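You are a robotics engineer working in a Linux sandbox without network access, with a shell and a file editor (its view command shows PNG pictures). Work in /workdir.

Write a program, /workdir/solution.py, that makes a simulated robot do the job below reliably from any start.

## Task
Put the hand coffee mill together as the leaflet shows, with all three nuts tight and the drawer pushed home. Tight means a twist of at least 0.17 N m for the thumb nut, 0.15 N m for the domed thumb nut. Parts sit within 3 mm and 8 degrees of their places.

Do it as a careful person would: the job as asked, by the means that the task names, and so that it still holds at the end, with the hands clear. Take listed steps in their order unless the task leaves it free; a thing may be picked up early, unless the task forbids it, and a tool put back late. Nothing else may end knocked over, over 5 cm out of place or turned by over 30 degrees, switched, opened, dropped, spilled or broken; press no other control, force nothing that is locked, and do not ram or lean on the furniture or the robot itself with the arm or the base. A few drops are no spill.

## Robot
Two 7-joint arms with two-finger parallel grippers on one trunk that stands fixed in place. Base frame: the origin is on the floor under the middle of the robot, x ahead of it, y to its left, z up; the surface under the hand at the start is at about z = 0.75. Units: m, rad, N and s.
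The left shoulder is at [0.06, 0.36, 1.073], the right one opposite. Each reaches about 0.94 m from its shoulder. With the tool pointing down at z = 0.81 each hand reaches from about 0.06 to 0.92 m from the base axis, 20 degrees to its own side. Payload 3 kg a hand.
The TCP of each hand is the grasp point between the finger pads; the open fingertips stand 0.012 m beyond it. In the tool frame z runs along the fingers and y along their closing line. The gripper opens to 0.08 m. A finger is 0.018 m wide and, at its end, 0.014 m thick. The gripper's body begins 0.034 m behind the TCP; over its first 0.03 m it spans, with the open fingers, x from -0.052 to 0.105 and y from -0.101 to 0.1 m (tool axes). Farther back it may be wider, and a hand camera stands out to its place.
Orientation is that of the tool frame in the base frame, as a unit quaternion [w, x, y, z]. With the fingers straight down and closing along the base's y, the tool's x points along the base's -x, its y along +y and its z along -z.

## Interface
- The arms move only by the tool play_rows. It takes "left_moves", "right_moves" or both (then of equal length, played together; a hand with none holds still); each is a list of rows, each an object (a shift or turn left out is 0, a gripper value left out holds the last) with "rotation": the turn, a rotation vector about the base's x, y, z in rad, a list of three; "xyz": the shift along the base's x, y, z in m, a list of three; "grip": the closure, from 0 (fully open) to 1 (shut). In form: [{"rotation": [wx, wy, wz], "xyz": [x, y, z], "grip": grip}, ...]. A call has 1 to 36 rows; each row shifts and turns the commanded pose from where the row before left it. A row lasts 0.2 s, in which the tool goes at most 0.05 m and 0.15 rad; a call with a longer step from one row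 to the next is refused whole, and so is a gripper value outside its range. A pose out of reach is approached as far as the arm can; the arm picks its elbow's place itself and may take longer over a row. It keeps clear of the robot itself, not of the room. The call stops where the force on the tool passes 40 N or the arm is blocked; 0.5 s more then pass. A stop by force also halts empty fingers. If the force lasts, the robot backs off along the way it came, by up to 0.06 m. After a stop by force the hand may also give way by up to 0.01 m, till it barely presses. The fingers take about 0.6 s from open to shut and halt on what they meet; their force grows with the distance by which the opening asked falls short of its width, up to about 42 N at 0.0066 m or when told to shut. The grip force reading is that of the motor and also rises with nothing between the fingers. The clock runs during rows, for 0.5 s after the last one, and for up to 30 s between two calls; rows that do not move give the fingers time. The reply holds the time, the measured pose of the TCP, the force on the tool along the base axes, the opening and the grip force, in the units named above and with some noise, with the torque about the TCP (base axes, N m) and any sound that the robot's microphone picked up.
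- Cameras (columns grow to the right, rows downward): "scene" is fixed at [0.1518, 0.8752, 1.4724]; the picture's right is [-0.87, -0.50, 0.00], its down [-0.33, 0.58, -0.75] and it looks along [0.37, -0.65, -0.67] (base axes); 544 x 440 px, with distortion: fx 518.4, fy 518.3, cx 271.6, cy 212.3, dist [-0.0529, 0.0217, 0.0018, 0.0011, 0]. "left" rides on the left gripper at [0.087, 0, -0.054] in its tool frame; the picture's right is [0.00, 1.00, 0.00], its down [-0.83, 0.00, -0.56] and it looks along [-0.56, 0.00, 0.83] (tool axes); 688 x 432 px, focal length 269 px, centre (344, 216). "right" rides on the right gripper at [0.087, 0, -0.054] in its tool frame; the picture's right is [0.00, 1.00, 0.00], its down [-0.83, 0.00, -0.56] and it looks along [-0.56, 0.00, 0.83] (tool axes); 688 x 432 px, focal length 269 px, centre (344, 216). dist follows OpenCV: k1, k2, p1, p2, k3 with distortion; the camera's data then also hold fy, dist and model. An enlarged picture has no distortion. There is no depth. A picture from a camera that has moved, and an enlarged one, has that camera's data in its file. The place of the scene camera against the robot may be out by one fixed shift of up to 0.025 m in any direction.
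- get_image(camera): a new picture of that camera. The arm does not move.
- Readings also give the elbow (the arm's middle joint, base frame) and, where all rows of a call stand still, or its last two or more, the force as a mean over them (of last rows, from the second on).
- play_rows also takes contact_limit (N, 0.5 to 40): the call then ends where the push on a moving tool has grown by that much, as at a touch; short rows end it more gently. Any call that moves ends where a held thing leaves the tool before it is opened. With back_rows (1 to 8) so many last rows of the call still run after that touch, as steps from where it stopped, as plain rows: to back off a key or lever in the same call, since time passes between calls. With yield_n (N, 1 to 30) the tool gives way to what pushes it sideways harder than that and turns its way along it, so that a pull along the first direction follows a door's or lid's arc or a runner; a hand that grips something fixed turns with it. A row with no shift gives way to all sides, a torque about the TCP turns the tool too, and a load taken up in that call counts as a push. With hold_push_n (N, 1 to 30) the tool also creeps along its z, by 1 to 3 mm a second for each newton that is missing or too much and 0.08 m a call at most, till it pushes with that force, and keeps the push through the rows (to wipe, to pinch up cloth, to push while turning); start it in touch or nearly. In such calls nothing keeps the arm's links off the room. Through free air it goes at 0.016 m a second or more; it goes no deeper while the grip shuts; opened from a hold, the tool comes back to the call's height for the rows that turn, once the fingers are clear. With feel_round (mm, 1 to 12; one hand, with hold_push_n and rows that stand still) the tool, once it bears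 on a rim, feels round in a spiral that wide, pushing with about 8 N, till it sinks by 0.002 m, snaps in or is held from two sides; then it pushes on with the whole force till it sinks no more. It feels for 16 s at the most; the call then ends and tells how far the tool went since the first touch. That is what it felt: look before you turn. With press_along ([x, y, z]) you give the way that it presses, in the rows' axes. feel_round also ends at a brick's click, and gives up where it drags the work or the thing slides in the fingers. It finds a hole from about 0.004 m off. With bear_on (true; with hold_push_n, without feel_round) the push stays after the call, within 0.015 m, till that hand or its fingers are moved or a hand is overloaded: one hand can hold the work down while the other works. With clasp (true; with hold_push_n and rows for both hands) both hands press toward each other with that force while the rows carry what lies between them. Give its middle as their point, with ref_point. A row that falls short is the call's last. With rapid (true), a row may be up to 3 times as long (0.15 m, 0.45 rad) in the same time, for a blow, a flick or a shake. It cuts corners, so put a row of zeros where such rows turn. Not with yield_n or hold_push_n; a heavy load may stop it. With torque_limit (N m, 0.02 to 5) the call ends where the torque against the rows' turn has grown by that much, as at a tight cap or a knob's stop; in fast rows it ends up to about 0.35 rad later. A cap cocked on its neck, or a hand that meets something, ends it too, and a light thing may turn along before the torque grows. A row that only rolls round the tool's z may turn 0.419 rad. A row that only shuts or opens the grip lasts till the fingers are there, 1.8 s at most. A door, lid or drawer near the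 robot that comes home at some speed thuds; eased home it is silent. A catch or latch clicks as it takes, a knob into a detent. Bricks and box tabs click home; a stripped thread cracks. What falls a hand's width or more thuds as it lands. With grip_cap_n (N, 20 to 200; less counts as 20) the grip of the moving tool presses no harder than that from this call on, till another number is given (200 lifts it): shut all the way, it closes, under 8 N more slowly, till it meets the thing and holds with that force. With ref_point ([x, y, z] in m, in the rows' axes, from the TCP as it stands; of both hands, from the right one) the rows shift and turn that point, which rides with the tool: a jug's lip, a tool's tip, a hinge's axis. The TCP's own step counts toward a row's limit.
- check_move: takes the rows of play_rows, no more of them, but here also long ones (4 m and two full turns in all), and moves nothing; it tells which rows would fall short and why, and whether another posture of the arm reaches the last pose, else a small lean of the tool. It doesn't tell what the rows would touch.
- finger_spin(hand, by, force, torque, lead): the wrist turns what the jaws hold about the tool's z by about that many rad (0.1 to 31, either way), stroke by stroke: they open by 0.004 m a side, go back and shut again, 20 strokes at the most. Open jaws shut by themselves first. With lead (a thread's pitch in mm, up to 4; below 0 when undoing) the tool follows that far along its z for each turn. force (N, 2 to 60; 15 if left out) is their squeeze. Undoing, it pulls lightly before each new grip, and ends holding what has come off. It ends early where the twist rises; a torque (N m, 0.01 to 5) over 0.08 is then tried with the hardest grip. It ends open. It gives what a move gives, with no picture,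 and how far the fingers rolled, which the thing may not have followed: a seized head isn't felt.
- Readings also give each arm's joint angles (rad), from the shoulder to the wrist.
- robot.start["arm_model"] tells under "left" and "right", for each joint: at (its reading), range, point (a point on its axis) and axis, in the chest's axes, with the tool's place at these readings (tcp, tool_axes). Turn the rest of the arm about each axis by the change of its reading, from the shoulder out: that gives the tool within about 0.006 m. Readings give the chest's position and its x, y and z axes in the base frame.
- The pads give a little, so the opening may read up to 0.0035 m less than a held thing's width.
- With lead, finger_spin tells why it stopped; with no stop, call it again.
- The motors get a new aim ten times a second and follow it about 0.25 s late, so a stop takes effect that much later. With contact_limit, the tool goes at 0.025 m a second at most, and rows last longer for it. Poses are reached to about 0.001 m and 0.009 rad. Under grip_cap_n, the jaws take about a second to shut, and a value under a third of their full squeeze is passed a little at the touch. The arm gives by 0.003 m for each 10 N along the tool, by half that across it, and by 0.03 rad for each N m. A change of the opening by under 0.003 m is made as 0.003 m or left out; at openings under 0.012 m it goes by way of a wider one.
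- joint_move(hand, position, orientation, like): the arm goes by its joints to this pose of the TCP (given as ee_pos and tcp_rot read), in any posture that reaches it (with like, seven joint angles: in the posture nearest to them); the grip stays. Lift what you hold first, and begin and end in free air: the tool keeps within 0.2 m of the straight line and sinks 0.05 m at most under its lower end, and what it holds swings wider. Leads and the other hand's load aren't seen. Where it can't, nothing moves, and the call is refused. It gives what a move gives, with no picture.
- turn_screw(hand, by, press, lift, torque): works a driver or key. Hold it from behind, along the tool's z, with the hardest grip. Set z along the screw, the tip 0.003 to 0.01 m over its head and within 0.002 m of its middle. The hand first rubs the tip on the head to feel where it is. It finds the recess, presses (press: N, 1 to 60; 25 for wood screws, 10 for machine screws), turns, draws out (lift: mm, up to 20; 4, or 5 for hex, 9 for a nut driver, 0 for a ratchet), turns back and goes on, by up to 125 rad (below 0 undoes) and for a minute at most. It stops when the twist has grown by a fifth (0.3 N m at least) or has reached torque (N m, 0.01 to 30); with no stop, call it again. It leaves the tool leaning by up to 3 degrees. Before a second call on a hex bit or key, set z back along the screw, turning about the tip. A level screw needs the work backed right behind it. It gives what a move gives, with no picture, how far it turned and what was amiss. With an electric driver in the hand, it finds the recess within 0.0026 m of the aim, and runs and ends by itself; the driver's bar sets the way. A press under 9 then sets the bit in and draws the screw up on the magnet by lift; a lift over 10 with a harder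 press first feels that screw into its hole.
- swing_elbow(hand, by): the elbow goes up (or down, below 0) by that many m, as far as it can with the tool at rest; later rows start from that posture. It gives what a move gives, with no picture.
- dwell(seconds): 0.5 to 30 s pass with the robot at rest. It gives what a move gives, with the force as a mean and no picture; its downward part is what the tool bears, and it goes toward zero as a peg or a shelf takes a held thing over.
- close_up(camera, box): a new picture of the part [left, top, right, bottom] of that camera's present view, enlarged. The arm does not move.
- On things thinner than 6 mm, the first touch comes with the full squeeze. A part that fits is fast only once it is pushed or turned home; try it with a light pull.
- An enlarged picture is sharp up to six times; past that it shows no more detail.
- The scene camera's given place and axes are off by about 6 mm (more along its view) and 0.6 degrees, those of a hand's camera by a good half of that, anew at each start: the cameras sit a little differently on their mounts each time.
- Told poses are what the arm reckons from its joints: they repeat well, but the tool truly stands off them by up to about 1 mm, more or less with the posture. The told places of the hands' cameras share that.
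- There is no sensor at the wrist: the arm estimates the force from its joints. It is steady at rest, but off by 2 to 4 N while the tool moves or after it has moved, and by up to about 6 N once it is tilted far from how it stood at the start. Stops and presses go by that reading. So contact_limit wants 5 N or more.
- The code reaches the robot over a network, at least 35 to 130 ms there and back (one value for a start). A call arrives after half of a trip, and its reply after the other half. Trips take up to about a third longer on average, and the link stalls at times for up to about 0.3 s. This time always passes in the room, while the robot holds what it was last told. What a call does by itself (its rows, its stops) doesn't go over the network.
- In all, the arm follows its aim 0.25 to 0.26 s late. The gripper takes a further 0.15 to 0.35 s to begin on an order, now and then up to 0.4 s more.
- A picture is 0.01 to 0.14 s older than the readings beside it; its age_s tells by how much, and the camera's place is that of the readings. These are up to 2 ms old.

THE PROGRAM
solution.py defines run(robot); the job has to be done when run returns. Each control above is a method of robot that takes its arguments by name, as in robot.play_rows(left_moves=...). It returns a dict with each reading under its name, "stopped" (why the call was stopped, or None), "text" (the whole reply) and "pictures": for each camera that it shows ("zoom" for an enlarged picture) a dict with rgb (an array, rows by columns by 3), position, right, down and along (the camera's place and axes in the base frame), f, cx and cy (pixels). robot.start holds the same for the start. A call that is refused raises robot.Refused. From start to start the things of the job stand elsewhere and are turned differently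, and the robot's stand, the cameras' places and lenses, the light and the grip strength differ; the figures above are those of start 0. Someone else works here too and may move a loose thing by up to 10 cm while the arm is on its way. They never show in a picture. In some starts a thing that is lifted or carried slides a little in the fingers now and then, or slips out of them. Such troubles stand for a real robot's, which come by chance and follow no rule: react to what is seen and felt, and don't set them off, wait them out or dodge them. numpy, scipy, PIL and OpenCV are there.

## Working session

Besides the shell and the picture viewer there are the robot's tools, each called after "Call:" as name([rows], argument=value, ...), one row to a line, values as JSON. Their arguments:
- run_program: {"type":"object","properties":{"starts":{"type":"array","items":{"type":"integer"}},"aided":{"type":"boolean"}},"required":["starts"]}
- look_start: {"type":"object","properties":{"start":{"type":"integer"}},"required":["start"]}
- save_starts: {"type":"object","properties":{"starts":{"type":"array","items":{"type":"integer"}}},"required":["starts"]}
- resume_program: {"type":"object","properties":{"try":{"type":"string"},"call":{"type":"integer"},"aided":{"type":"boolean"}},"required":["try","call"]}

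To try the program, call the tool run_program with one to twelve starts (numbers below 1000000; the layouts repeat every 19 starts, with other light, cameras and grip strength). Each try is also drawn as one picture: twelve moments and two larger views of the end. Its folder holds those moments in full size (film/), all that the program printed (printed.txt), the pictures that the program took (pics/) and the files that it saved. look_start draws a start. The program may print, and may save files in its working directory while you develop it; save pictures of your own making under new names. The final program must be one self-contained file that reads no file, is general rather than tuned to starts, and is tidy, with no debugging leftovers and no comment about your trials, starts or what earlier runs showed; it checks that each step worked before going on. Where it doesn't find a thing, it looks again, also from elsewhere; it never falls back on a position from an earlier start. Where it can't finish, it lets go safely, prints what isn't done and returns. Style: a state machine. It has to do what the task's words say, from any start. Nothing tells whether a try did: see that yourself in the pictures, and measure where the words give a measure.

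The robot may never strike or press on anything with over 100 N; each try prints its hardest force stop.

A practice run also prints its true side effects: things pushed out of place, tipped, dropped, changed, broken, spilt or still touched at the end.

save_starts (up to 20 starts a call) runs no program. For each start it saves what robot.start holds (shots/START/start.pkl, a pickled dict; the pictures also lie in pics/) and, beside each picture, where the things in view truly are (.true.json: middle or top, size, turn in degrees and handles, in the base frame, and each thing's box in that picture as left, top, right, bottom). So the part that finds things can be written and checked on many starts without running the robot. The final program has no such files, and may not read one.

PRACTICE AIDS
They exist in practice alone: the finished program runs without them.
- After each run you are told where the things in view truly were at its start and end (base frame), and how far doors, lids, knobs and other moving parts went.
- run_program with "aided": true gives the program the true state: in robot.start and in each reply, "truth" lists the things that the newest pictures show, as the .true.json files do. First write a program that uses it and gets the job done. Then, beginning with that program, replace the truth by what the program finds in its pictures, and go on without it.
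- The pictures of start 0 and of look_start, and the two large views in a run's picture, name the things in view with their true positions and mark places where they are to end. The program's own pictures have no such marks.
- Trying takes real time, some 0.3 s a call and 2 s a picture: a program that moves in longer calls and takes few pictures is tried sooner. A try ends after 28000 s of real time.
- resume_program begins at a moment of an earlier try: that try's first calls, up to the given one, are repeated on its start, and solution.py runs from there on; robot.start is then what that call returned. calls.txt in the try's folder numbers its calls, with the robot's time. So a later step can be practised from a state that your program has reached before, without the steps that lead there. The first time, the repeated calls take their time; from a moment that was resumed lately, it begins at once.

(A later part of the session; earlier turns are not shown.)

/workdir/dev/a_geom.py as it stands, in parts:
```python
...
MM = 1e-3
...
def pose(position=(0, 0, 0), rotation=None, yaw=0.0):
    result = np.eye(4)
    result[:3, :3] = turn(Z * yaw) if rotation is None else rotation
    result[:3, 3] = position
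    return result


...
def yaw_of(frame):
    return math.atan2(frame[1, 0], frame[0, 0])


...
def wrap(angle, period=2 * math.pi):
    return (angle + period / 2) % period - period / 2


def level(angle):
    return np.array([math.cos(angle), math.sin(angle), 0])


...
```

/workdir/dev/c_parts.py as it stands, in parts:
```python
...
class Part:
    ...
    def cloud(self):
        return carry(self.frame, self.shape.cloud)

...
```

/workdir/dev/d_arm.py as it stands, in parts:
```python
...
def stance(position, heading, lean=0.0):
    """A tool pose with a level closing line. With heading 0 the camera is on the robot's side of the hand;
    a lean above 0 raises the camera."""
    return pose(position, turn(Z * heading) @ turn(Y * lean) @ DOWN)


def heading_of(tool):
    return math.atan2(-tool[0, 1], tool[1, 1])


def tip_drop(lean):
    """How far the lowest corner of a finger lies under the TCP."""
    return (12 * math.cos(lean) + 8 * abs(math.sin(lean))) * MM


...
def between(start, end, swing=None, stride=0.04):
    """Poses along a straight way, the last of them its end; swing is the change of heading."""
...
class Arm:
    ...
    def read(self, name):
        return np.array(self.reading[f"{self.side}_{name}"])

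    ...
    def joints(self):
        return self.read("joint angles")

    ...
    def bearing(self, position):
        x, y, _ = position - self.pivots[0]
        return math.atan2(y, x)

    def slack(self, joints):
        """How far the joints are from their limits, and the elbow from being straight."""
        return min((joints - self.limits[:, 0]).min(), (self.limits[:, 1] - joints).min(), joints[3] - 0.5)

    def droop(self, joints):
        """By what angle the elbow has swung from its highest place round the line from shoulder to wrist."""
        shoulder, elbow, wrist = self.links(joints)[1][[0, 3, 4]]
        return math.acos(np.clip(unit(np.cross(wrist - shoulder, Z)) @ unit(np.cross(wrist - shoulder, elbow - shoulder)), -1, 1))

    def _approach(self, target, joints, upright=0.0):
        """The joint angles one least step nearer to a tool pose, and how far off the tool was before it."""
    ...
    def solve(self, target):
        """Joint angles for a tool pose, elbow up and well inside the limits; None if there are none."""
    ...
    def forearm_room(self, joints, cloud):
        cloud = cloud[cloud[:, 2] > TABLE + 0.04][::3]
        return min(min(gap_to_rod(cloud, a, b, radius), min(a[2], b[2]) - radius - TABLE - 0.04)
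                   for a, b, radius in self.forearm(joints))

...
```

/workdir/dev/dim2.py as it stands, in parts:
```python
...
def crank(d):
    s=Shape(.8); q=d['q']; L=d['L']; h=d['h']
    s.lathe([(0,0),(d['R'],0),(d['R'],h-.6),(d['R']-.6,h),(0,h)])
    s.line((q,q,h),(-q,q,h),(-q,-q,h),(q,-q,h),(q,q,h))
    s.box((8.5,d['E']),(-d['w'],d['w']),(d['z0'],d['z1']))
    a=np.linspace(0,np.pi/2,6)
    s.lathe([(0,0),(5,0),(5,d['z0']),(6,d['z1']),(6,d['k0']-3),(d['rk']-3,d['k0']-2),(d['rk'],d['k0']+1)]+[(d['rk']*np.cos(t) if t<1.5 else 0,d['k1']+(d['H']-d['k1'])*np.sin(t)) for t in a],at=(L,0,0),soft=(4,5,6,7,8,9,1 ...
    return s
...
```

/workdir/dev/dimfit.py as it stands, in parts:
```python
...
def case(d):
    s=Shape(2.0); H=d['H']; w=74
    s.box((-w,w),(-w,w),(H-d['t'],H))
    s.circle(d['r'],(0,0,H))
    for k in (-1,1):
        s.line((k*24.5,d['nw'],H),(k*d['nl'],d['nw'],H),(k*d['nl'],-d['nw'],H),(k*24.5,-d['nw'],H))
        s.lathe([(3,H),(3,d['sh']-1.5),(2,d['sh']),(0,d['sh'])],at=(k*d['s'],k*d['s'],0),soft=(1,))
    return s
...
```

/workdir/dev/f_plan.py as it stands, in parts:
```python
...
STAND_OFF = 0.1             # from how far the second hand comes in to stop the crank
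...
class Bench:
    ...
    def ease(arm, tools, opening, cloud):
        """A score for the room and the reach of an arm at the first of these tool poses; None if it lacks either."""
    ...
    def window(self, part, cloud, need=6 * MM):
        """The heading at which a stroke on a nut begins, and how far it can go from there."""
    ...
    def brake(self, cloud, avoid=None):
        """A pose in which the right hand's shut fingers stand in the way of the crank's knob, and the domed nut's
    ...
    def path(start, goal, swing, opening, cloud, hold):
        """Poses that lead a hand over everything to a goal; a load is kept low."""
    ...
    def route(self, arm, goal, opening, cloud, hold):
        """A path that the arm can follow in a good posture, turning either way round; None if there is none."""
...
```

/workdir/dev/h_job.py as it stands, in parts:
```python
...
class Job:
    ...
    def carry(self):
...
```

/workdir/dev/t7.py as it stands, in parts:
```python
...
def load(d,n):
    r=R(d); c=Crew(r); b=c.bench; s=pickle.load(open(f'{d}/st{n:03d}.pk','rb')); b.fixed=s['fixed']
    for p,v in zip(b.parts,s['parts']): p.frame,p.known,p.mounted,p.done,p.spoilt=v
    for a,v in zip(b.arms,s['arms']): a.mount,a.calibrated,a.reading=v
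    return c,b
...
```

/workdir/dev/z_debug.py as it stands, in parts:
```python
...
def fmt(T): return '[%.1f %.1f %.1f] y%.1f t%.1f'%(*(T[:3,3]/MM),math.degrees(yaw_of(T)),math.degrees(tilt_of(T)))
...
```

```bash
cd /workdir && cat dev/z_debug.py dev/t7.py dev/t9.py dev/mock.py dev/off.py dev/t16.py dev/t17.py dev/lg.sh
```

```text
# ---- development only
import pickle, time, traceback, sys
_LOG=open('log.txt','w',buffering=1); _N=[0]; _T=[0.0]; _C=[0]; _J=[None]; _TAG=['']
def log(*a): print('%6.1f c%d'%(_T[0],_C[0]),*a,file=_LOG)
def fmt(T): return '[%.1f %.1f %.1f] y%.1f t%.1f'%(*(T[:3,3]/MM),math.degrees(yaw_of(T)),math.degrees(tilt_of(T)))
def _draw(placed,tag):
    ims={}
    for view,shape,rel in placed:
        if id(view) not in ims: ims[id(view)]=(255*(view.rgb[:,:,::-1]/255.)**0.7).astype(np.uint8).copy()
        im=ims[id(view)]; t=Trace(view,shape,rel,0.6*MM)
        if len(t.points):
            m=t.likeness(np.zeros(len(t.points)),0.2*MM)[0].max(1)
            for (u,v),k in zip(t.pixels,m): cv2.circle(im,(int(u*16),int(v*16)),12,(0,255,0) if k>0.4 else (0,0,255),-1,cv2.LINE_AA,4)
    for k,im in enumerate(ims.values()): cv2.imwrite('d%03d_%s%d.jpg'%(_N[0],tag,k),im,[1,80])
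    _N[0]+=1
def _name(shape):
    j=_J[0]; return next((p.name.split()[0] for p in j.bench.parts if p.shape is shape),'square')
_locate=locate
def locate(shapes,views,guess,leeway,reach):
    f,m=_locate(shapes,views,guess,leeway,reach); who=sys._getframe(1).f_code.co_name
    if who=='fit': who=sys._getframe(2).f_code.co_name
    if who not in('spot','<listcomp>','sight_square'):
        b=_J[0].bench; n=_name(shapes[0]); rel=inverse(b.case.frame)@f
        log('   fit d%03d'%_N[0],who,n,'met %.2f'%m,'d',((f[:3,3]-guess[:3,3])/MM).round(1),np.degrees(turn_between(guess,f)).round(1),fmt(f) if n=='case' or np.linalg.norm(rel[:2,3])>.2 else 'rel '+fmt(rel))
        _draw(laid(shapes,views,f),n)
    elif who=='sight_square': _J[0]._sq=(views,shapes); _J[0]._sqm=getattr(_J[0],'_sqm',[])[-3:]+[round(m,2)]
    return f,m
def _after(cls,name,fn):
    old=getattr(cls,name)
    def new(self,*a,**k):
        r=old(self,*a,**k); fn(self,r,*a,**k); return r
    setattr(cls,name,new)
def _sq(c,r,arm):
    f=c.bench.spindle.frame@pose(Z*SQUARE*MM); log('   square d%03d'%_N[0],_J[0]._sqm,fmt(inverse(c.bench.case.frame)@f)); _draw(laid(_J[0]._sq[1],_J[0]._sq[0],f),'square')
_after(Crew,'sight_square',_sq)
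def _spot(c,r,part,views,*a):
    white=c.bench.left.white
    log('   spot',part.name,' | '.join('%.2f %s'%(s,fmt(f)) for s,f in r[:(5 if part.tint is None else 3)]),'tint',[np.round(t,2).tolist() for t in [v.tint(part.shape,r[0][1],white) for v in views] if t is not None][:2] if r else '')
_after(Crew,'spot',_spot)
def _cal(c,r,arm,views,*a):
    P=laid([c.bench.case.shape],views,c.bench.case.frame)
    log('   calib',arm.side,(arm.mount[:3,3]/MM).round(2),turn_between(np.eye(4),arm.mount).round(4),'met %.2f'%support(P),fmt(c.bench.case.frame))
_after(Crew,'calibrate',_cal)
def _ori(c,r,views):
    f=c.bench.case.frame; F=[f@pose(yaw=k*math.pi/2) for k in range(4)]
    log('   orient',fmt(f),'tops',[round(float(support(laid([c.bench.case.shape],views,g))),2) for g in F[:2]],'fronts',[round((matches(laid([c.opening],views,g))-.3).sum()) for g in F])
_after(Crew,'orient_case',_ori)
_after(Arm,'feel',lambda a,r,t,*x:log('   feel short %.1f'%(r/MM),'F',a.reading[a.side+'_ft_force'],'side',((a.tool[:3,3]-t[:3,3])/MM).round(1)))
_after(Arm,'grip',lambda a,r,o:log('   grip %.1f'%(a.opening/MM)))
_follow=Arm.follow
def follow(a,poses,*x,**k):
    tr=a.track(poses) if len(poses)>6 else None; _follow(a,poses,*x,**k)
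    if tr and (np.abs(tr[-1]-a.joints).max()>.15): log('   track',tr[-1].round(2),'real',a.joints.round(2))
Arm.follow=follow
_call=Arm.call
def _tour(c,r,steps):
    if len(steps)>1: pickle.dump(([[dict(rgb=cv2.imencode('.png',v.rgb)[1],told=v.told,f=v.f,centre=v.centre) for v in g] for g in r],_J[0]._start.get('truth')),open('tour.pk','wb'))
_after(Crew,'tour',_tour)
TIME_ALLOWED=1500; SETBACKS_A_STEP=6
def call(self,name,**k):
    _C[0]+=1; t0=_T[0]
    if _T[0]>1800 or _C[0]>1800: raise RuntimeError('cap')
    try: r=getattr(self.robot,name)(**k)
    except self.robot.Refused as e: log('   REFUSED',name,e); raise Setback(f'{name} was refused: {e}')
    _T[0]=r.get('t',_T[0])
    if r.get('stopped') or name in('joint_move','swing_elbow','finger_spin'): log('   call',name,'%.1fs'%(_T[0]-t0),r.get('stopped'),r.get('fingers rolled',''),'q',np.round(r.get(self.side+'_joint angles',[]),2).tolist())
    if f'{self.side}_ee_pos' in r: self.reading=r
    if 'left the tool' in (r.get('stopped') or ''): raise Dropped('the part slipped out of the fingers')
    return r
Arm.call=call
def _wrap(name):
    old=getattr(Job,name)
    def new(self):
        t0=time.process_time(); m=self.move
        log(name.upper(),self.step.name)
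        _save(self,name)
        try: r=old(self)
        except Setback as e: log('  SETBACK',e); raise
        if name=='plan' and r is State.GRASP:
            m=self.move; t=m.hold.part.frame@m.hold.grip; g=m.goal@m.hold.grip
            log('  move',m.hold.arm.side,m.hold.part.name,'at',fmt(m.hold.part.frame),'h%.1f>%.1f lean %.2f>%.2f'%(heading_of(t),heading_of(g),math.atan2(t[2,0],-t[2,2]),math.atan2(g[2,0],-g[2,2])),'fit' if m.fitting else 'to '+fmt(m.goal),'cpu %.1f'%(time.process_time()-t0))
        return r
    setattr(Job,name,new)
def _save(j,name):
    if name=='plan':
        b=j.bench
        pickle.dump(dict(fixed=b.fixed.astype(np.float32),parts=[(p.frame,p.known,p.mounted,p.done,p.spoilt) for p in b.parts],arms=[(a.mount,a.calibrated,{k:v for k,v in a.reading.items() if k not in('pictures','truth')}) for a in b.arms],start=None),open('st%03d.pk'%_C[0],'wb'))
for _s in State:
    if _s is not State.END: _wrap(_s.name.lower())
def run(robot):
    j=_J[0]=Job(robot); j._start=robot.start; pickle.dump(robot.start,open('start.pk','wb'))
    try: j.run()
    except Exception: log(traceback.format_exc()); print(traceback.format_exc()[-600:])
    log('END cpu %.0f'%time.process_time())
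exec(open('/workdir/dev/off.py').read())
class R:
    def __init__(s,d): s.start=pickle.load(open(d+'/start.pk','rb'))
def load(d,n):
    r=R(d); c=Crew(r); b=c.bench; s=pickle.load(open(f'{d}/st{n:03d}.pk','rb')); b.fixed=s['fixed']
    for p,v in zip(b.parts,s['parts']): p.frame,p.known,p.mounted,p.done,p.spoilt=v
    for a,v in zip(b.arms,s['arms']): a.mount,a.calibrated,a.reading=v
    return c,b
if __name__=='__main__':
    c,b=load('runs/018_start39',18); a=b.left
    print(a.limits.round(2), a.joints, fmt(a.tool), fmt(b.right.tool))
    for place,h,l in STATIONS:
        for st in (0*X,.07*X,.07*Y):
            t=stance((0,0,0),h,l); t=shifted(t,place-(t@CAMERA)[:3,3]+st)
            w=carry(t,-.207*Z); j=a.solve(t)
            print(place,st,'%.3f'%np.linalg.norm(w-a.pivots[0]),None if j is None else j.round(2))
__name__='x'; exec(open('/workdir/dev/mock.py').read())
SETBACKS_A_STEP=1
_r=Bench.route; L=[0]
def route(b,arm,goal,opening,cloud,hold):
    w=_r(b,arm,goal,opening,cloud,hold); anyp=L[0]; L[0]=w is None
    if w is None and anyp:
        start=arm.tool; short=wrap(heading_of(goal)-heading_of(start))
        print('  no route',arm.side,fmt(start),'h%.2f'%heading_of(start),'->',fmt(goal),'h%.2f'%heading_of(goal),arm.joints.round(2),'solve',np.round(arm.solve(goal),2) if arm.solve(goal) is not None else None)
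        for sw in (short,short-math.copysign(2*math.pi,short)):
            P=between(start,goal,sw,.03); q=arm.joints; out=None
            for i,t in enumerate(P):
                for _ in range(7): q,e=arm._approach(t,q)
                if e>.002 or arm.slack(q)<.06: out='fails at %d/%d e %.3f q %s'%(i,len(P),e,q.round(2)); break
            print('     swing %.2f'%sw,out or 'tracks; end %s droop %.2f forearm %.3f'%(q.round(2),arm.droop(q),arm.forearm_room(q,cloud)))
    return w
Bench.route=route
_b=Bench.brake
def brake(b,cloud,avoid=None):
    r=_b(b,cloud,avoid)
    if avoid is not None:
        r0=_b(b,cloud); print('  brake avoid %.2f'%avoid,r and np.round(r[1:],2),r0 and np.round(r0[1:],2),fmt(b.case.frame))
    return r
Bench.brake=brake
for k in map(int,sys.argv[1:]):
    try: dry(k)
    except AssertionError as e: print('ASSERT',k,e)

exec(open('/workdir/dev/off.py').read())
import traceback
class Mock:
    class Refused(Exception): pass
    def __init__(s,k):
        s.start=pickle.load(open(f'/workdir/shots/{k}/start.pkl','rb')); s.r={k:v for k,v in s.start.items() if k!='pictures'}; s.t=0; s.n=0; s.block=0; s.pics=0; s.jm=0; s.se=0
        s.A={n:Arm(s,n) for n in('left','right')}; s.q={n:a.joints for n,a in s.A.items()}; s.o={n:.08 for n in s.A}; s.watch=None
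    def reply(s,**k):
        s.n+=1
        for n,a in s.A.items():
            T=a.links(s.q[n])[0]; x,y,z,w=Rotation.from_matrix(T[:3,:3]).as_quat()
            s.r.update({n+'_ee_pos':T[:3,3],n+'_tcp_rot':[w,x,y,z],n+'_joint angles':s.q[n],n+'_opening':s.o[n]})
        return dict(s.r,stopped=None,**k)
    def play_rows(s,left_moves=None,right_moves=None,contact_limit=None,**kw):
        n='left' if left_moves else 'right'; rows=left_moves or right_moves; a=s.A[n]; T=a.links(s.q[n])[0]; assert 0<len(rows)<=36
        for r in rows:
            d,w=np.array(r.get('xyz',[0,0,0.])),np.array(r.get('rotation',[0,0,0.]))
            if np.linalg.norm(d)>.05 or np.linalg.norm(w)>(.419 if np.linalg.norm(np.cross(w,T[:3,2]))<.02 else .15): raise s.Refused('row too long %s %s'%(d,w))
            T=nudged(T,np.r_[d,w]); s.t+=.2
            for _ in range(4): s.q[n]=np.clip(a._approach(T,s.q[n])[0],*a.limits.T)
            if 'grip' in r:
                o=.08*(1-r['grip']); s.t+=.6
                if o>s.block: s.block=0
                s.o[n]=max(o,s.block)
            if s.watch: s.watch(n,a.links(s.q[n])[0],s.q[n])
        s.t+=.6; return s.reply()
    def joint_move(s,hand,position,orientation,like):
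        s.jm+=1; s.t+=2; q0=s.q[hand]; s.q[hand]=np.array(like)
        for u in np.linspace(0,1,12):
            q=q0+(s.q[hand]-q0)*u
            if s.watch: s.watch(hand,s.A[hand].links(q)[0],q)
        return s.reply()
    def swing_elbow(s,hand,by):
        a=s.A[hand]; T=a.links(s.q[hand])[0]; s.se+=1; s.t+=1.2
        for _ in range(60):
            q=s.q[hand]; t,pv,ax=a.links(q); J=np.vstack([np.cross(ax,t[:3,3]-pv).T,.3*ax.T]); n=np.linalg.svd(J)[2][-1]
            c=[a._approach(T,a._approach(T,q+d*n)[0])[0] for d in(-.06,0,.06)]; c=[x for x in c if a.slack(x)>0] or [q]; s.q[hand]=min(c,key=a.droop)
        return s.reply()
def dry(k,verbose=False):
    B=bench(k); m=Mock(k); j=Job(m); b=j.bench; c=j.crew; near={}
    b.fixed=B.fixed
    for p,q in zip(b.parts,B.parts):
        p.frame,p.known=q.frame,q.known
        if not p.known: p.frame,p.known=pose((.36,.1+.06*b.parts.index(p),TABLE)),True
    def look(arm,points=None): m.pics+=1; return 1
    Arm.look=look; c.screened=lambda v:v
    def cal(arm,views,*a): arm.calibrated=True; assert len(views)>1; near['views '+arm.side]=len(views)
    c.calibrate=cal; c.orient_case=lambda v:0
    def survey(): c.tour((0*X,-.07*X,.07*Y)); cal(b.left,c.circle_case(b.left))
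    c.survey=survey
    c.sight=lambda arm,*a:bool(c.look(arm)); c.sight_case=lambda arm:c.look(arm); c.sight_square=lambda arm:c.look(arm)
    g=j.grasp
    def grasp():
        og=Arm.grip
        def gr(a,o):
            if o==0: m.block=j.move.hold.width
            og(a,o)
        Arm.grip=gr
        try: return g()
        finally: Arm.grip=og
    j.grasp=grasp
    def rd(nut,h,sw):
        a=b.left; t=j.over_nut(nut,h)[0]; a.go(t); q=a.joints; a.play(a.stroke_rows(sw,.025,SCREW_OPENING)); assert np.abs(a.joints-q).max()<.05,'stroke hits a limit'; nut.frame=shifted(nut.frame,-Z*nut.rest_of_way*MM); m.t+=nut.rest_of_way*6.28/sw*4.7
    j.run_down=rd
    def watch(n,T,q):
        a=m.A[n]; o='right' if n=='left' else 'left'; O=m.A[o]; oc=O.cloud(O.links(m.q[o])[0],m.q[o],m.o[o])
        own=j.move.hold.part if j.move else None
        for tag,cl in(('things',b.cloud(own,j.step)),('arm',oc)):
            d=min(room(T,m.o[n],cl,1) if tag=='things' else gap_to_boxes(carry(inverse(T),cl),HULL),a.forearm_room(q,cl))
            if d<(.001 if tag=='things' else .015): key=(tag,j.step.name,S[0],n); (verbose and print('NEAR',key,round(d*1000),fmt(T),round(a.forearm_room(q,cl)*1000))); near[key]=min(near.get(key,99),round(d*1000))
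    m.watch=watch; S=['']
    for st in State:
        if st is not State.END:
            def w(f=getattr(j,st.name.lower()),nm=st.name):
                S[0]=nm
                if verbose: print('%5.0f'%m.t,nm,j.step.name,m.q['left'].round(1))
                try: return f()
                except Setback as e:
                    print('   in',nm,[x.name for x in traceback.extract_tb(e.__traceback__)][1:],fmt(b.left.tool),m.q['left'].round(1)); raise
            setattr(j,st.name.lower(),w)
    t0=time.time(); j.run(); print('== %d: %.0f s, %d calls, %d pics, %d jm, %d se, cpu %.0f'%(k,m.t,m.n,m.pics,m.jm,m.se,time.time()-t0),near,flush=True); return j,m
if __name__=='__main__':
    SETBACKS_A_STEP=2
    for k in map(int,sys.argv[1:]): dry(k,len(sys.argv)==2)
import sys,time,pickle; sys.path.insert(0,'/workdir/dev'); import sv,lay
for f in 'a_geom b_fit e_find c_parts d_arm f_plan g_crew h_job'.split(): exec(compile(open(f'/workdir/dev/{f}.py').read(),f,'exec'))
NM={'mill case':'case','burr spindle':'spindle','ring burr':'ring','hopper':'hopper','thumb nut':'nut','thrust collar':'collar','crank':'crank','domed thumb nut':'dome','grounds drawer':'drawer'}
def tp(t): n=NM[t['name']]; return pose(t['centre'][:2]+[TABLE],yaw=math.radians(t['yaw']))@pose({'crank':(-.0438,0,0),'drawer':(0,-.0447,0)}.get(n,(0,0,0)))
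def fmt(T): return '[%.1f %.1f %.1f] yaw %.1f tilt %.2f'%(*(T[:3,3]/MM),math.degrees(yaw_of(T)),math.degrees(tilt_of(T)))
class R0:
    def __init__(s,k): s.start=pickle.load(open(f'/workdir/shots/{k}/start.pkl','rb'))
def bench(k):
    r=R0(k); b=Bench(Arm(r,'left'),Arm(r,'right')); T=lay.truth(k); nuts=list(b.nuts); fx=[]
    for t in T:
        n=NM.get(t['name'])
        if n:
            p=(nuts.pop(0) if nuts else b.case) if n=="nut" else getattr(b,n)
            if not p.known: p.frame=tp(t); p.known=True
        elif 'syrup' in t['name']:
            fx.append(carry(pose(t['centre'][:2]+[TABLE],yaw=math.radians(t['yaw'])),Shape(2).box((-25,25),(-25,25),(0,105)).box((-10,10),(-10,10),(105,132)).cloud))
            if 'vanilla' in t['name']: sh=np.array(t['centre'])-(.628,-.165,.816)
    L=([np.array(t['centre']) for t in T if 'leaflet' in t['name']]+[np.array((.91,.33,0))])[0]-sh
    for y0,y1,x0 in((L[1]-.21,L[1]+.21,L[0]-.0965),(-.6,-.185,.82)):
        fx.append(np.array([(x0+s*.12,y,TABLE+s*.265) for s in np.arange(0,1,.02) for y in np.arange(y0,y1,.006)])+sh)
    fx.append(carry(pose(np.array((.72,.41,.75))+sh),Shape(2).lathe([(0,0),(22,0),(22,15),(0,15)]).cloud))
    b.fixed=np.vstack(fx); return b
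def desc(m,fr):
    if m is None: return None
    t=fr@m.hold.grip; g=m.goal@m.hold.grip
    return '%s %s h%.1f>%.1f lean %.2f %s'%(m.hold.arm.side[0],m.hold.part.name[:6],heading_of(t),heading_of(g),math.atan2(t[2,0],-t[2,2]),'fit' if m.fitting else 'to '+fmt(m.goal))
exec(open('/workdir/dev/off.py').read())
def why(b):
    f=b.case.frame; o=[]
    if gap_to_boxes(carry(inverse(f), b.fixed), DRAWER_LANE) < 8 * MM: o.append('lane')
    w=[b.window(n,b.built(n))[1] for n in b.nuts]
    if min(w)<=.85: o.append('win%.1f/%.1f'%tuple(w))
    if not b.pusher(b.built(b.drawer)): o.append('push')
    if not b.brake(b.built(b.crank)): o.append('brake')
    o+=['land '+p.name for p in (b.drawer,b.ring,b.hopper) if not b.can_land(p)]
    o+=['bar '+p.name for p in b.loose() if b.barred(p)]
    return o
for k in map(int,sys.argv[1:]):
    b=bench(k); t0=time.time(); w=why(b); s=''
    if w:
        m=b.relocation()
        if m:
            cl=b.cloud(b.case); g=min(gap_to_boxes(carry(inverse(p),cl),np.array([[(-74,-74,-50),(74,74,300)]])*MM) for p in between(b.case.frame,m.goal,wrap(yaw_of(m.goal)-yaw_of(b.case.frame)),.01))
            s='-> %.0f mm %.0f deg, path gap %.0f'%(apart(m.goal,b.case.frame)/MM,math.degrees(wrap(yaw_of(m.goal)-yaw_of(b.case.frame))),g/MM)
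        else: s='NONE'
    print(k,fmt(b.case.frame)[:-10],w,s,'%.0fs'%(time.time()-t0),flush=True)
__name__='x'
exec(open('/workdir/dev/t7.py').read())
exec(open('/workdir/dev/t16.py').read().split('\n',1)[1].split('for k in map')[0])
def plot(b,name,extra=()):
    im=np.full((900,1100,3),255,np.uint8)
    def px(p): return np.stack([(0.85-p[:,1])*800,(1.15-p[:,0])*800],1).astype(int)
    f=b.fixed[np.argsort(b.fixed[:,2])]
    for (u,v),z in zip(px(f),f[:,2]): c=int(np.clip((z-TABLE)/.3,0,1)*255); cv2.circle(im,(int(u),int(v)),2,(255-c,128,c),-1)
    for p in b.parts:
        if p.frame is not None:
            for u,v in px(p.cloud): cv2.circle(im,(int(u),int(v)),1,(0,0,0),-1)
    for e in extra:
        for u,v in px(e): cv2.circle(im,(int(u),int(v)),1,(0,160,0),-1)
    cv2.imwrite(name,im[100:750,50:1050])
if len(sys.argv)>1:
  c,b=load('runs/'+sys.argv[1],int(sys.argv[2])); f=b.case.frame.copy(); plot(b,'/tmp/m.png')
  for dx,dy,sw in ((0,0,0),(-.03,.03,30),(-.03,.03,15),(-.03,.06,30),(-.06,.06,30),(-.06,.09,30),(-.06,.06,15),(-.09,.06,30),(-.09,.09,15)):
    b.case.frame=pose(f[:3,3]+(dx,dy,0),yaw=yaw_of(f)+math.radians(sw)); print(dx,dy,sw,why(b))
#!/bin/sh
# lg.sh dir from to
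sed -e 's/ q \[.*//' -e 's/stopped in row.*as much as was asked.*/touch/' -e 's/; the commanded pose.*//' -e 's/ (the readings.*//' -e 's/np.float64//g' -e 's/  */ /g' runs/$1/log.txt | awk -v a=$2 -v b=$3 '$1>=a && $1<=b' | grep -v "call play_rows.*touch" | cut -c1-${4:-150}
```

```bash
cd /workdir && ls runs/022_start45/*.pk | tr '\n' ' '; echo; tail -40 runs/022_start45/log.txt | cut -c1-220
```

```text
runs/022_start45/st047.pk runs/022_start45/st066.pk runs/022_start45/st094.pk runs/022_start45/st121.pk runs/022_start45/st157.pk runs/022_start45/st178.pk runs/022_start45/st267.pk runs/022_start45/st269.pk runs/022_start45/st277.pk runs/022_start45/st299.pk runs/022_start45/st386.pk runs/022_start45/st407.pk runs/022_start45/st426.pk runs/022_start45/st459.pk runs/022_start45/st506.pk runs/022_start45/st509.pk runs/022_start45/st511.pk runs/022_start45/st513.pk runs/022_start45/st515.pk runs/022_start45/st517.pk runs/022_start45/st519.pk runs/022_start45/start.pk runs/022_start45/tour.pk 
 861.0 c501    call play_rows 1.4s stopped in row 3 (left hand): the force on the tool changed by as much as was asked; the commanded pose now lies on the row's line, as far along as the tool got  q [0.12, 0.48, -0.05, 1
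 861.0 c501    feel short 1.9 F [1.4, -0.1, 2.1] side [-0.1  0.3  1.9]
 862.0 c502    grip 33.8
 864.1 c504 CHECK domed nut
 864.1 c505    fit d138 sight_case case met 0.92 d [ 0.3  0.1 -0.1] [-0.  -0.   0.1] [665.9 301.1 749.5] y-90.1 t0.0
 864.1 c506    fit d139 sight domed met 0.79 d [-0.4 -0.5  0.3] [ 0.3 -0.3 -0. ] rel [1.9 -0.2 166.2] y90.1 t0.5
 864.1 c506 PLAN domed nut
 864.1 c506 TIGHTEN domed nut
 875.7 c509    call joint_move 3.5s None  q [0.66, -0.23, 0.16, 2.42, -1.66, 0.23, 1.86]
 875.7 c509   SETBACK the right arm finds no way
 875.7 c509 RECOVER domed nut
 875.7 c509 PLAN domed nut
 875.7 c509 TIGHTEN domed nut
 877.4 c511    call joint_move 0.8s None  q [0.66, -0.23, 0.16, 2.42, -1.66, 0.22, 1.85]
 877.4 c511   SETBACK the right arm finds no way
 877.4 c511 RECOVER domed nut
 877.4 c511 PLAN domed nut
 877.4 c511 TIGHTEN domed nut
 879.1 c513    call joint_move 0.8s None  q [0.66, -0.23, 0.16, 2.42, -1.66, 0.22, 1.86]
 879.1 c513   SETBACK the right arm finds no way
 879.1 c513 RECOVER domed nut
 879.1 c513 PLAN domed nut
 879.1 c513 TIGHTEN domed nut
 880.8 c515    call joint_move 0.8s None  q [0.66, -0.23, 0.16, 2.42, -1.66, 0.22, 1.85]
 880.8 c515   SETBACK the right arm finds no way
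 880.8 c515 RECOVER domed nut
 880.8 c515 PLAN domed nut
 880.8 c515 TIGHTEN domed nut
 882.5 c517    call joint_move 0.8s None  q [0.66, -0.23, 0.16, 2.42, -1.66, 0.22, 1.86]
 882.5 c517   SETBACK the right arm finds no way
 882.5 c517 RECOVER domed nut
 882.5 c517 PLAN domed nut
 882.5 c517 TIGHTEN domed nut
 884.2 c519    call joint_move 0.8s None  q [0.66, -0.23, 0.16, 2.42, -1.66, 0.22, 1.85]
 884.2 c519   SETBACK the right arm finds no way
 884.2 c519 RECOVER domed nut
 884.2 c519 PLAN domed nut
 884.2 c519 LEAVE domed nut
 888.8 c521    call joint_move 3.7s None  q [-0.3, -0.42, 0.0, 2.4, 0.0, 1.16, -0.3]
 890.6 c522 END cpu 90
```

```bash
cd /workdir && cat > dev/t18.py <<'EOF'
__name__='x'
exec(open('/workdir/dev/t7.py').read())
c,b=load('runs/022_start45',int(sys.argv[1])); arm=b.right
br=b.brake(b.cloud(b.dome,b.crank),yaw_of(b.crank.frame)); stop=br[0]; goal=stop@pose(-Z*STAND_OFF)
print(fmt(goal),heading_of(goal),br[1:],arm.solve(goal).round(2),arm.joints.round(2),arm.limits.T.round(2))
o=b.left; cloud=np.vstack([b.cloud(),o.cloud(o.tool,o.joints,o.opening)])
start=arm.tool; short=wrap(heading_of(goal)-heading_of(start)); print(fmt(start),heading_of(start))
for sw in (short,short-math.copysign(2*math.pi,short)):
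  for nm,P in (('straight',between(start,goal,sw,.03)),('path',b.path(start,goal,sw,0.08,cloud,None))):
    q=arm.joints; out=None; fr=[]
    for i,t in enumerate(P):
        for _ in range(7): q,e=arm._approach(t,q)
        fr.append(arm.forearm_room(q,cloud))
        if e>.002 or arm.slack(q)<.06: out='fails at %d/%d e %.3f q %s %s'%(i,len(P),e,q.round(2),fmt(t)); break
    print(nm,'swing %.2f'%sw,out or 'tracks; end %s droop %.2f forearm %.3f'%(q.round(2),arm.droop(q),min(fr)), max(t[2,3] for t in P))
EOF
OMP_NUM_THREADS=1 python3 dev/t18.py 506; OMP_NUM_THREADS=1 python3 dev/t18.py 509
```

```text
[519.9 215.7 984.7] yaw -149.7 tilt 122.70 0.5289252705231787 (3.670517924112972, -2.0943951023931957, 1.0471975511965979) [ 1.76  0.87 -1.16  1.86 -1.01 -0.27  1.78] [ 0.02 -0.86 -0.23  2.58 -0.18  1.4  -0.11] [[-2.86 -1.73 -2.86  0.1  -2.86 -0.58 -3.65]
 [ 2.86  1.73  2.86  3.04  2.86  3.12  2.08]]
[349.4 -449.1 1150.3] yaw 180.0 tilt 180.00 -0.0
straight swing 0.53 tracks; end [-1.38 -0.83  2.07  1.95 -0.57 -0.26  1.31] droop 0.70 forearm 0.170 1.1434004303432992
path swing 0.53 tracks; end [-1.38 -0.83  2.07  1.95 -0.57 -0.26  1.31] droop 0.70 forearm 0.171 1.1503
straight swing -5.75 fails at 16/51 e 0.000 q [-0.44 -0.62  0.8   2.41  0.15  1.38  2.09] [406.2 -227.5 1095.1] yaw 70.1 tilt 160.90 1.1470531436909643
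path swing -5.75 fails at 16/52 e 0.000 q [-0.45 -0.62  0.8   2.4   0.15  1.39  2.09] [406.2 -227.5 1098.4] yaw 70.1 tilt 160.90 1.1503
[519.9 215.7 984.7] yaw -149.7 tilt 122.70 0.5289252705231787 (3.670517924112972, -2.0943951023931957, 1.0471975511965979) [ 1.76  0.87 -1.16  1.86 -1.01 -0.27  1.78] [ 0.66 -0.23  0.16  2.42 -1.66  0.23  1.86] [[-2.86 -1.73 -2.86  0.1  -2.86 -0.58 -3.65]
 [ 2.86  1.73  2.86  3.04  2.86  3.12  2.08]]
[402.7 69.9 1112.5] yaw -149.6 tilt 122.52 0.5307674215078474
straight swing -0.00 fails at 2/8 e 0.000 q [ 0.67  0.05  0.19  2.2  -1.85  0.29  2.03] [446.7 124.6 1064.6] yaw -149.6 tilt 122.59 1.096526291029897
path swing -0.00 fails at 9/10 e 0.000 q [ 0.7   0.49  0.19  1.79 -1.91  0.36  2.04] [519.9 215.7 984.7] yaw -149.7 tilt 122.70 1.1125
straight swing 6.28 fails at 1/47 e 0.000 q [ 0.75 -0.13  0.02  2.25 -2.31 -0.03  2.3 ] [407.7 76.1 1107.1] yaw -134.3 tilt 122.53 1.1097810708135996
path swing 6.28 fails at 1/48 e 0.000 q [ 0.75 -0.13  0.02  2.25 -2.28 -0.04  2.27] [407.7 76.1 1109.8] yaw -134.3 tilt 122.53 1.1125
```

```bash
cd /workdir && cat > dev/t19.py <<'EOF'
__name__='x'
exec(open('/workdir/dev/t7.py').read())
c,b=load('runs/022_start45',506); arm=b.right; self=b
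cloud=b.cloud(b.dome,b.crank); print('crank yaw',yaw_of(b.crank.frame))
centre = carry(self.case.frame, Z * 0.168)
towards = self.right.bearing(centre) + math.pi
o=b.left; cl=np.vstack([b.cloud(),o.cloud(o.tool,o.joints,o.opening)])
for aside, lean in product((0, 0.3, -0.3, 0.6, -0.6, 0.9, -0.9, 1.2), (-1.0, -1.2, -0.8)):
    side = towards + aside
    tool = stance(centre + 0.085 * level(side) + Z * tip_drop(lean), side + math.pi, lean)
    e=self.ease(self.right, [tool, tool @ pose(-Z * STAND_OFF)], 0, cloud)
    q=arm.solve(tool)
    s=''
    if e:
        other = self.right.cloud(tool, q, 0); other = other[other[:, 2] > centre[2] + 0.02]
        s='win %.2f route %s'%(self.window(self.dome, np.vstack([cloud, other]), 22 * MM)[1], b.route(arm,tool@pose(-Z*STAND_OFF),.08,cl,None) is not None)
    print(aside,lean,'off crank %.2f'%wrap(side-yaw_of(b.crank.frame)),e,None if q is None else q.round(2),s)
EOF
OMP_NUM_THREADS=1 python3 dev/t19.py
```

```text
crank yaw -2.0637772865177046
0 -1.0 off crank -0.25 None [ 0.83  0.84 -0.    1.65 -0.   -0.34  0.  ] 
0 -1.2 off crank -0.25 None None 
0 -0.8 off crank -0.25 0.01991940568680207 [ 0.83  0.78 -0.    1.62 -0.   -0.06  0.  ] win 0.75 route True
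0.3 -1.0 off crank 0.05 0.01804880069852257 [ 0.23  1.    0.8   1.59  0.41 -0.18 -1.14] win 1.05 route True
0.3 -1.2 off crank 0.05 None [ 0.11  1.19  0.89  1.61 -0.28 -0.37 -0.69] 
0.3 -0.8 off crank 0.05 0.020999999999999998 [ 0.55  0.81  0.35  1.54  0.56  0.09 -0.97] win 0.75 route True
-0.3 -1.0 off crank -0.55 0.017964655122982072 [ 1.43  1.   -0.8   1.59 -0.41 -0.18  1.14] win 1.05 route False
-0.3 -1.2 off crank -0.55 None [ 1.55  1.19 -0.89  1.61  0.28 -0.37  0.69] 
-0.3 -0.8 off crank -0.55 0.020999999999999998 [ 1.11  0.81 -0.35  1.53 -0.56  0.09  0.97] win 0.75 route True
0.6 -1.0 off crank 0.35 0.020999999999999998 [ 0.66  0.84  0.09  1.36  1.39  0.54 -1.86] win 1.05 route True
0.6 -1.2 off crank 0.35 None None 
0.6 -0.8 off crank 0.35 0.020999999999999998 [ 0.64  0.85  0.14  1.34  0.93  0.5  -1.46] win -0.15 route True
-0.6 -1.0 off crank -0.85 None [ 1.    0.84 -0.09  1.36 -1.39  0.54  1.86] 
-0.6 -1.2 off crank -0.85 None None 
-0.6 -0.8 off crank -0.85 0.020447541377118 [ 1.02  0.85 -0.14  1.34 -0.93  0.51  1.46] win 0.75 route True
0.9 -1.0 off crank 0.65 0.020475781253822115 [ 0.57  1.02  0.1   1.05  1.11  0.91 -1.79] win 1.05 route True
0.9 -1.2 off crank 0.65 0.02063796275181526 [ 0.54  1.04  0.1   1.06  1.36  0.98 -1.98] win 1.35 route True
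0.9 -0.8 off crank 0.65 0.019960805872716307 [ 0.6   1.02  0.09  1.    0.83  0.9  -1.57] win 0.75 route True
-0.9 -1.0 off crank -1.15 0.017254559019279914 [ 1.09  1.02 -0.1   1.05 -1.11  0.91  1.79] win 0.75 route False
-0.9 -1.2 off crank -1.15 None None 
-0.9 -0.8 off crank -1.15 0.019583611988312283 [ 1.06  1.02 -0.09  1.   -0.83  0.9   1.57] win 0.60 route True
1.2 -1.0 off crank 0.95 None None 
1.2 -1.2 off crank 0.95 None None 
1.2 -0.8 off crank 0.95 None None 
```

```bash
cd /workdir && grep -h calib runs/02[02]_*/log.txt runs/019*/log.txt | awk '{for(i=1;i<=NF;i++) if($i=="met") printf "%s:%s ", $4,$(i+1)}'; echo; cat dev/t15.py; cat dev/tv.py; dev/lg.sh 022_start46 140 200 170
```

```text
left:0.74 left:0.74 left:0.64 left:0.64 left:0.59 left:0.63 left:0.67 left:0.69 left:0.64 left:0.65 left:0.65 left:0.68 left:0.69 left:0.64 left:0.68 left:0.72 left:0.67 left:0.71 left:0.58 left:0.65 left:0.53 left:0.65 left:0.36 left:0.30 left:0.37 left:0.32 left:0.38 left:0.32 left:0.35 left:0.32 left:0.37 left:0.31 left:0.61 left:0.61 right:0.68 left:0.75 left:0.78 left:0.63 left:0.73 left:0.60 left:0.70 left:0.66 left:0.77 
__name__='x'
exec(open('/workdir/dev/t7.py').read())
import json,glob,re
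def view(d,n,a):
    C=[int(l.split()[0]) for l in open(d+'/calls.txt') if l.split()[-1] in('close_up','get_image')]; P=sorted(glob.glob(d+'/pics/*.png'),key=lambda f:int(f.split('/')[-1].split('_')[0]))[3:]
    f=P[C.index(n)]; p=json.load(open(f[:-3]+'json')); p['rgb']=cv2.imread(f)[:,:,::-1]
    return View(p,a.mount)
E=Shape(1.0)
for side in (-1,1): E.box((side*22.8,side*32.5),(-5,5),(16,20))
for s in range(39,45):
    d=f'runs/020_start{s}'; c,b=load(d,sorted(int(x[-6:-3]) for x in glob.glob(d+'/st[0-9][0-9][0-9].pk'))[1]); k=0
    for l in open(d+'/log.txt'):
        m=re.search(r'c(\d+) +fit d\d+ (\w+) ring met (\S+) .*\] \[.*\] \[(\S+) (\S+) (\S+)\] y(\S+) t(\S+)',l)
        if m and 'rel' not in l and k<5 and float(m[8])<3:
            k+=1; v=view(d,int(m[1]),b.left); F=pose(np.array([float(m[i]) for i in (4,5,6)])*MM,yaw=math.radians(float(m[7])))
            F=locate([b.ring.shape],[v],F,ANYHOW,4*MM)[0]; t0=time.time()
            v.screens=[(b.ring.shape,F)] if 1 else []; sc=np.array([(matches(laid([E],[v],F@pose(yaw=j*math.pi/72)),0.3*MM)-0.3).sum() for j in range(72)])
            j=sc.argmax(); rest=np.delete(sc,[(j+i)%72 for i in range(-6,7)])
            print(s,m[1],m[2],m[3],'best',j*2.5,'%.3f next %.3f mean %.3f'%(sc[j],rest.max(),rest.mean()),'nb %.3f %.3f'%(sc[j-1],sc[(j+1)%72]),'%.2fs'%(time.time()-t0))
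exec(open('/workdir/dev/off.py').read())
import re,glob
def tourviews(d,mount=None):
    G,T=pickle.load(open(d+'/tour.pk','rb'))
    if mount is None:
        l=[x for x in open(d+'/log.txt') if 'calib left' in x][1]; a=re.findall(r'\[([^\]]*)\]',l); mount=pose(np.array(a[0].split(),float)*MM,turn(np.array(a[1].split(),float)))
    def mk(e):
        t=e['told']; v=View(dict(rgb=cv2.imdecode(e['rgb'],1),f=e['f'],cx=e['centre'][0]+.5,cy=e['centre'][1]+.5,right=t[:3,0],down=t[:3,1],along=t[:3,2],position=t[:3,3]),mount)
        v.screens=[(boxes_shape([*finger_boxes(.08), BODY[0]]),v.told@inverse(CAMERA))]; return v
    return [[mk(e) for e in g] for g in G],T,mount
def draw(v,items,k=3):
    im=cv2.resize(v.rgb[:,:,::-1],None,fx=k,fy=k,interpolation=cv2.INTER_CUBIC)
    for sh,f in items:
        p,_=sh.edges(carry(inverse(f),v.camera[:3,3]))
        for u in v.project(carry(f,p)): cv2.circle(im,tuple(((u+.5)*k).astype(int)),1,(0,0,255),-1)
    return im
 140.3 c89 CHECK spindle
 140.3 c90 fit d010 sight_case case met 0.78 d [-0.1 0.3 0. ] [-0. -0. 0.] [623.3 249.5 749.5] y-160.1 t0.0
 140.3 c91 fit d011 sight spindle met 0.82 d [0.6 0.1 1.1] [-0. 0.4 0. ] rel [-0.3 0.5 55.0] y104.9 t0.5
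 140.3 c91 PLAN spindle
 140.3 c91 move left ring burr at [400.1 494.8 750.6] y23.8 t0.0 h-0.6>-0.7 lean 0.80>0.80 fit cpu 0.3
 140.3 c91 GRASP ring burr
 146.7 c93 fit d012 sight ring met 0.69 d [-0.1 -0.1 -1. ] [-0. -0. -0.1] [399.9 494.7 749.6] y23.7 t0.1
 149.3 c95 feel short -0.4 F [2.4, -1.9, 1.6] side [ 0.2 0. -0.4]
 152.8 c99 grip 0.0
 154.2 c100 grip 59.4
 154.2 c100 SETBACK the fingers did not close on the ring burr as they should
 154.2 c100 RECOVER ring burr
 155.3 c101 PLAN ring burr
 155.3 c101 FIND ring burr
 159.1 c103 spot ring burr 0.17 [411.9 407.7 749.6] y22.7 t0.0 | 0.14 [581.9 676.7 770.0] y-133.4 t61.5 | 0.12 [411.9 407.5 780.9] y-155.2 t180.0 tint [[0.02, 0.03]]
 166.8 c107 fit d013 examine ring met 0.68 d [-0.3 0.2 0.2] [0.1 0. 1.3] [411.6 407.9 749.8] y24.0 t0.1
 166.8 c107 PLAN ring burr
 166.8 c107 move left ring burr at [411.6 407.9 749.8] y24.0 t0.1 h0.4>0.3 lean 0.80>0.80 fit cpu 0.4
 166.8 c107 GRASP ring burr
 171.2 c109 fit d014 sight ring met 0.70 d [ 0.2 -0.2 0.1] [-0. 0. -0.] [411.9 407.7 749.9] y24.0 t0.0
 173.9 c111 feel short 0.2 F [1.4, -0.2, 2.7] side [ 0.5 -0.3 0.2]
 177.9 c115 grip 46.7
 178.8 c117 fit d015 sight ring met 0.72 d [0.1 0.1 0.3] [-0. -0.1 0.1] [411.2 407.6 769.6] y24.1 t0.0
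 178.8 c117 CARRY ring burr
 183.1 c118 SEAT ring burr
 183.1 c119 fit d016 sight ring met 0.74 d [-0. 0.1 0.2] [-0.3 0.1 -0.1] rel [0.2 1.3 179.1] y-180.0 t0.5
 183.1 c120 fit d017 sight_case case met 0.86 d [ 0. -0.4 0.3] [ 0. 0. -0.] [623.3 249.1 749.8] y-160.2 t0.0
 183.1 c121 square d018 [(0.62), (0.64), (0.61), (0.62)] [0.3 0.3 154.8] y125.0 t0.0
 190.5 c125 feel short -1.1 F [0.9, 0.4, -0.9] side [ 0.3 0.8 -1.1]
 190.5 c126 fit d019 sight ring met 0.76 d [-0.1 0. -0.3] [ 0.1 0.2 -0.5] rel [-0.0 -0.4 89.6] y179.5 t0.5
 190.5 c127 fit d020 sight_case case met 0.91 d [-0.2 -0.2 -0.1] [0. 0. 0.] [623.1 249.0 749.7] y-160.1 t0.0
 195.1 c131 feel short 0.8 F [1.4, 0.5, 0.0] side [-0.1 -0.8 0.8]
 196.2 c132 grip 56.7
 198.7 c134 CHECK ring burr
 198.7 c135 fit d021 sight_case case met 0.88 d [-0.2 -0. -0.2] [ 0. 0. -0.] [622.9 249.0 749.5] y-160.2 t0.0
 198.7 c136 fit d022 sight ring met 0.81 d [ 0.2 -0.1 -0.1] [-0.1 0.2 0.7] rel [0.1 1.1 66.7] y-179.1 t0.5
 198.7 c136 PLAN ring burr
 198.7 c136 move left hopper at [552.1 525.8 750.6] y105.5 t0.1 h-2.3>-3.1 lean -0.00>0.00 fit cpu 2.1
 198.7 c136 GRASP hopper
```

```bash
cd /workdir && grep -n "SETBACK" runs/022_start48/log.txt; grep -v "   fit\|   call play\|square\|   feel\|   grip" runs/022_start48/log.txt | awk '$1>560' | cut -c1-200 | sed -e 's/np.float64//g' | head -90
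```

```text
211: 662.0 c382   SETBACK the collar does not sit in the fingers as it should
215: 662.8 c383   SETBACK the part slipped out of the fingers
248: 717.1 c425   SETBACK the part slipped out of the fingers
390:1116.4 c693   SETBACK the drawer does not sit in the fingers as it should
 648.0 c370    call finger_spin 12.5s the twist at the wrist rose to the torque asked for 0.0 q [0.15, 0.01, 0.16, 2.73, -0.01, 0.4, 1.81]
 650.2 c372 PLAN second thumb nut
 650.2 c372   move left collar at [697.8 328.0 748.7] y0.0 t0.0 h-0.3>-0.7 lean 0.00>0.00 fit cpu 0.3
 650.2 c372 GRASP collar
 662.0 c382   SETBACK the collar does not sit in the fingers as it should
 662.0 c382 RECOVER collar
 662.0 c382 CARRY collar
 662.8 c383   SETBACK the part slipped out of the fingers
 662.8 c383 RECOVER collar
 662.8 c383 PLAN collar
 662.8 c383 FIND collar
 671.7 c387    spot collar 0.50 [696.5 327.4 749.8] y0.0 t0.0 | 0.35 [904.6 250.1 766.2] y86.4 t90.0 | 0.08 [906.7 249.4 749.9] y0.0 t0.0 tint [[0.46, -0.05], [0.49, -0.04]]
 683.2 c391 PLAN collar
 683.2 c391   move left collar at [696.7 327.3 749.7] y0.0 t0.3 h-0.3>-1.4 lean 0.00>0.01 fit cpu 0.2
 683.2 c391 GRASP collar
 693.1 c401 CARRY collar
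 696.7 c402 SEAT collar
 705.3 c412 CHECK collar
 705.3 c414 PLAN collar
 705.3 c414   move left crank at [615.5 213.8 749.1] y-63.9 t0.0 h-1.1>-0.9 lean 0.30>0.30 fit cpu 0.1
 705.3 c414 GRASP crank
 715.6 c424 CARRY crank
 717.1 c425   SETBACK the part slipped out of the fingers
 717.1 c425 RECOVER crank
 717.1 c425 PLAN crank
 717.1 c425 FIND crank
 726.1 c429    spot crank 0.60 [590.2 240.8 749.0] y-70.3 t0.0 | 0.43 [589.7 241.6 761.1] y-70.2 t163.0 | 0.27 [618.9 162.6 762.3] y111.4 t163.0 tint [[0.1, 0.05], [0.03, 0.08]]
 740.9 c433 PLAN crank
 740.9 c433   move left crank at [590.3 241.3 750.0] y-70.4 t0.5 h-1.2>-0.9 lean 0.30>0.30 fit cpu 0.2
 740.9 c433 GRASP crank
 750.4 c443 CARRY crank
 753.5 c444 SEAT crank
 790.2 c503 CHECK crank
 790.2 c505 PLAN crank
 790.2 c505   move left domed nut at [696.7 55.0 750.3] y0.0 t0.0 h0.5>3.0 lean 0.00>0.00 fit cpu 0.9
 790.2 c505 GRASP domed nut
 802.3 c515 CARRY domed nut
 810.3 c516 SEAT domed nut
 822.5 c534 CHECK domed nut
 822.5 c536 PLAN domed nut
 822.5 c536 TIGHTEN domed nut
 830.0 c538    call swing_elbow 1.2s None  q [-0.92, -0.7, 0.27, 2.49, 0.18, 1.34, -0.75]
 834.5 c540    call joint_move 2.5s None  q [1.03, -0.24, 0.02, 2.57, 0.02, 0.01, -0.01]
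1005.8 c617    call finger_spin 7.9s None 0.698 q [0.03, -0.2, 0.08, 2.73, 0.04, 0.61, -2.27]
1036.6 c628    call finger_spin 13.3s the twist at the wrist rose to the torque asked for 0.035 q [-0.0, -0.19, 0.11, 2.73, 0.03, 0.61, -1.7]
1072.9 c670 PLAN domed nut
1072.9 c670   move right drawer at [487.9 23.3 750.1] y-81.6 t0.1 h0.1>2.2 lean -0.50>-0.50 fit cpu 0.2
1072.9 c670 GRASP drawer
1083.4 c673    call swing_elbow 1.3s None  q [1.23, 0.86, -0.4, 1.0, 0.62, 1.28, 1.71]
1095.3 c680    calib right [ 0.48 -2.84  1.96] [-0.0048  0.0045  0.0032] met 0.68 [451.4 318.2 750.2] y37.9 t0.0
1110.0 c690 CARRY drawer
1116.4 c692    call swing_elbow 1.3s None  q [0.54, 1.11, 0.32, 1.12, 0.26, 0.94, -1.7]
1116.4 c692 SEAT drawer
1116.4 c693   SETBACK the drawer does not sit in the fingers as it should
1116.4 c693 RECOVER drawer
1117.3 c694 CARRY drawer
1121.1 c695 SET_DOWN drawer
1124.5 c700 PLAN drawer
1124.5 c700   move left drawer at [423.9 31.2 751.0] y30.8 t0.2 h2.1>2.2 lean -0.50>-0.50 fit cpu 0.1
1124.5 c700 GRASP drawer
1137.7 c703 PLAN drawer
1137.7 c703   move left drawer at [420.7 37.4 748.7] y30.9 t0.2 h2.1>2.2 lean -0.50>-0.50 fit cpu 0.1
1137.7 c703 GRASP drawer
1146.1 c713 CARRY drawer
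1149.5 c714 SEAT drawer
1159.2 c723 CHECK drawer
1159.2 c725 PLAN drawer
1159.2 c725 PUSH drawer
1169.1 c727    call swing_elbow 1.5s None  q [0.58, 0.83, -0.14, 1.62, -0.25, 1.48, -0.34]
1174.8 c734 PLAN drawer
1174.8 c734 LEAVE drawer
1181.2 c736    call swing_elbow 1.2s None  q [-0.26, -0.7, -0.26, 2.49, -0.17, 1.34, -0.42]
1181.2 c736 END cpu 98
```

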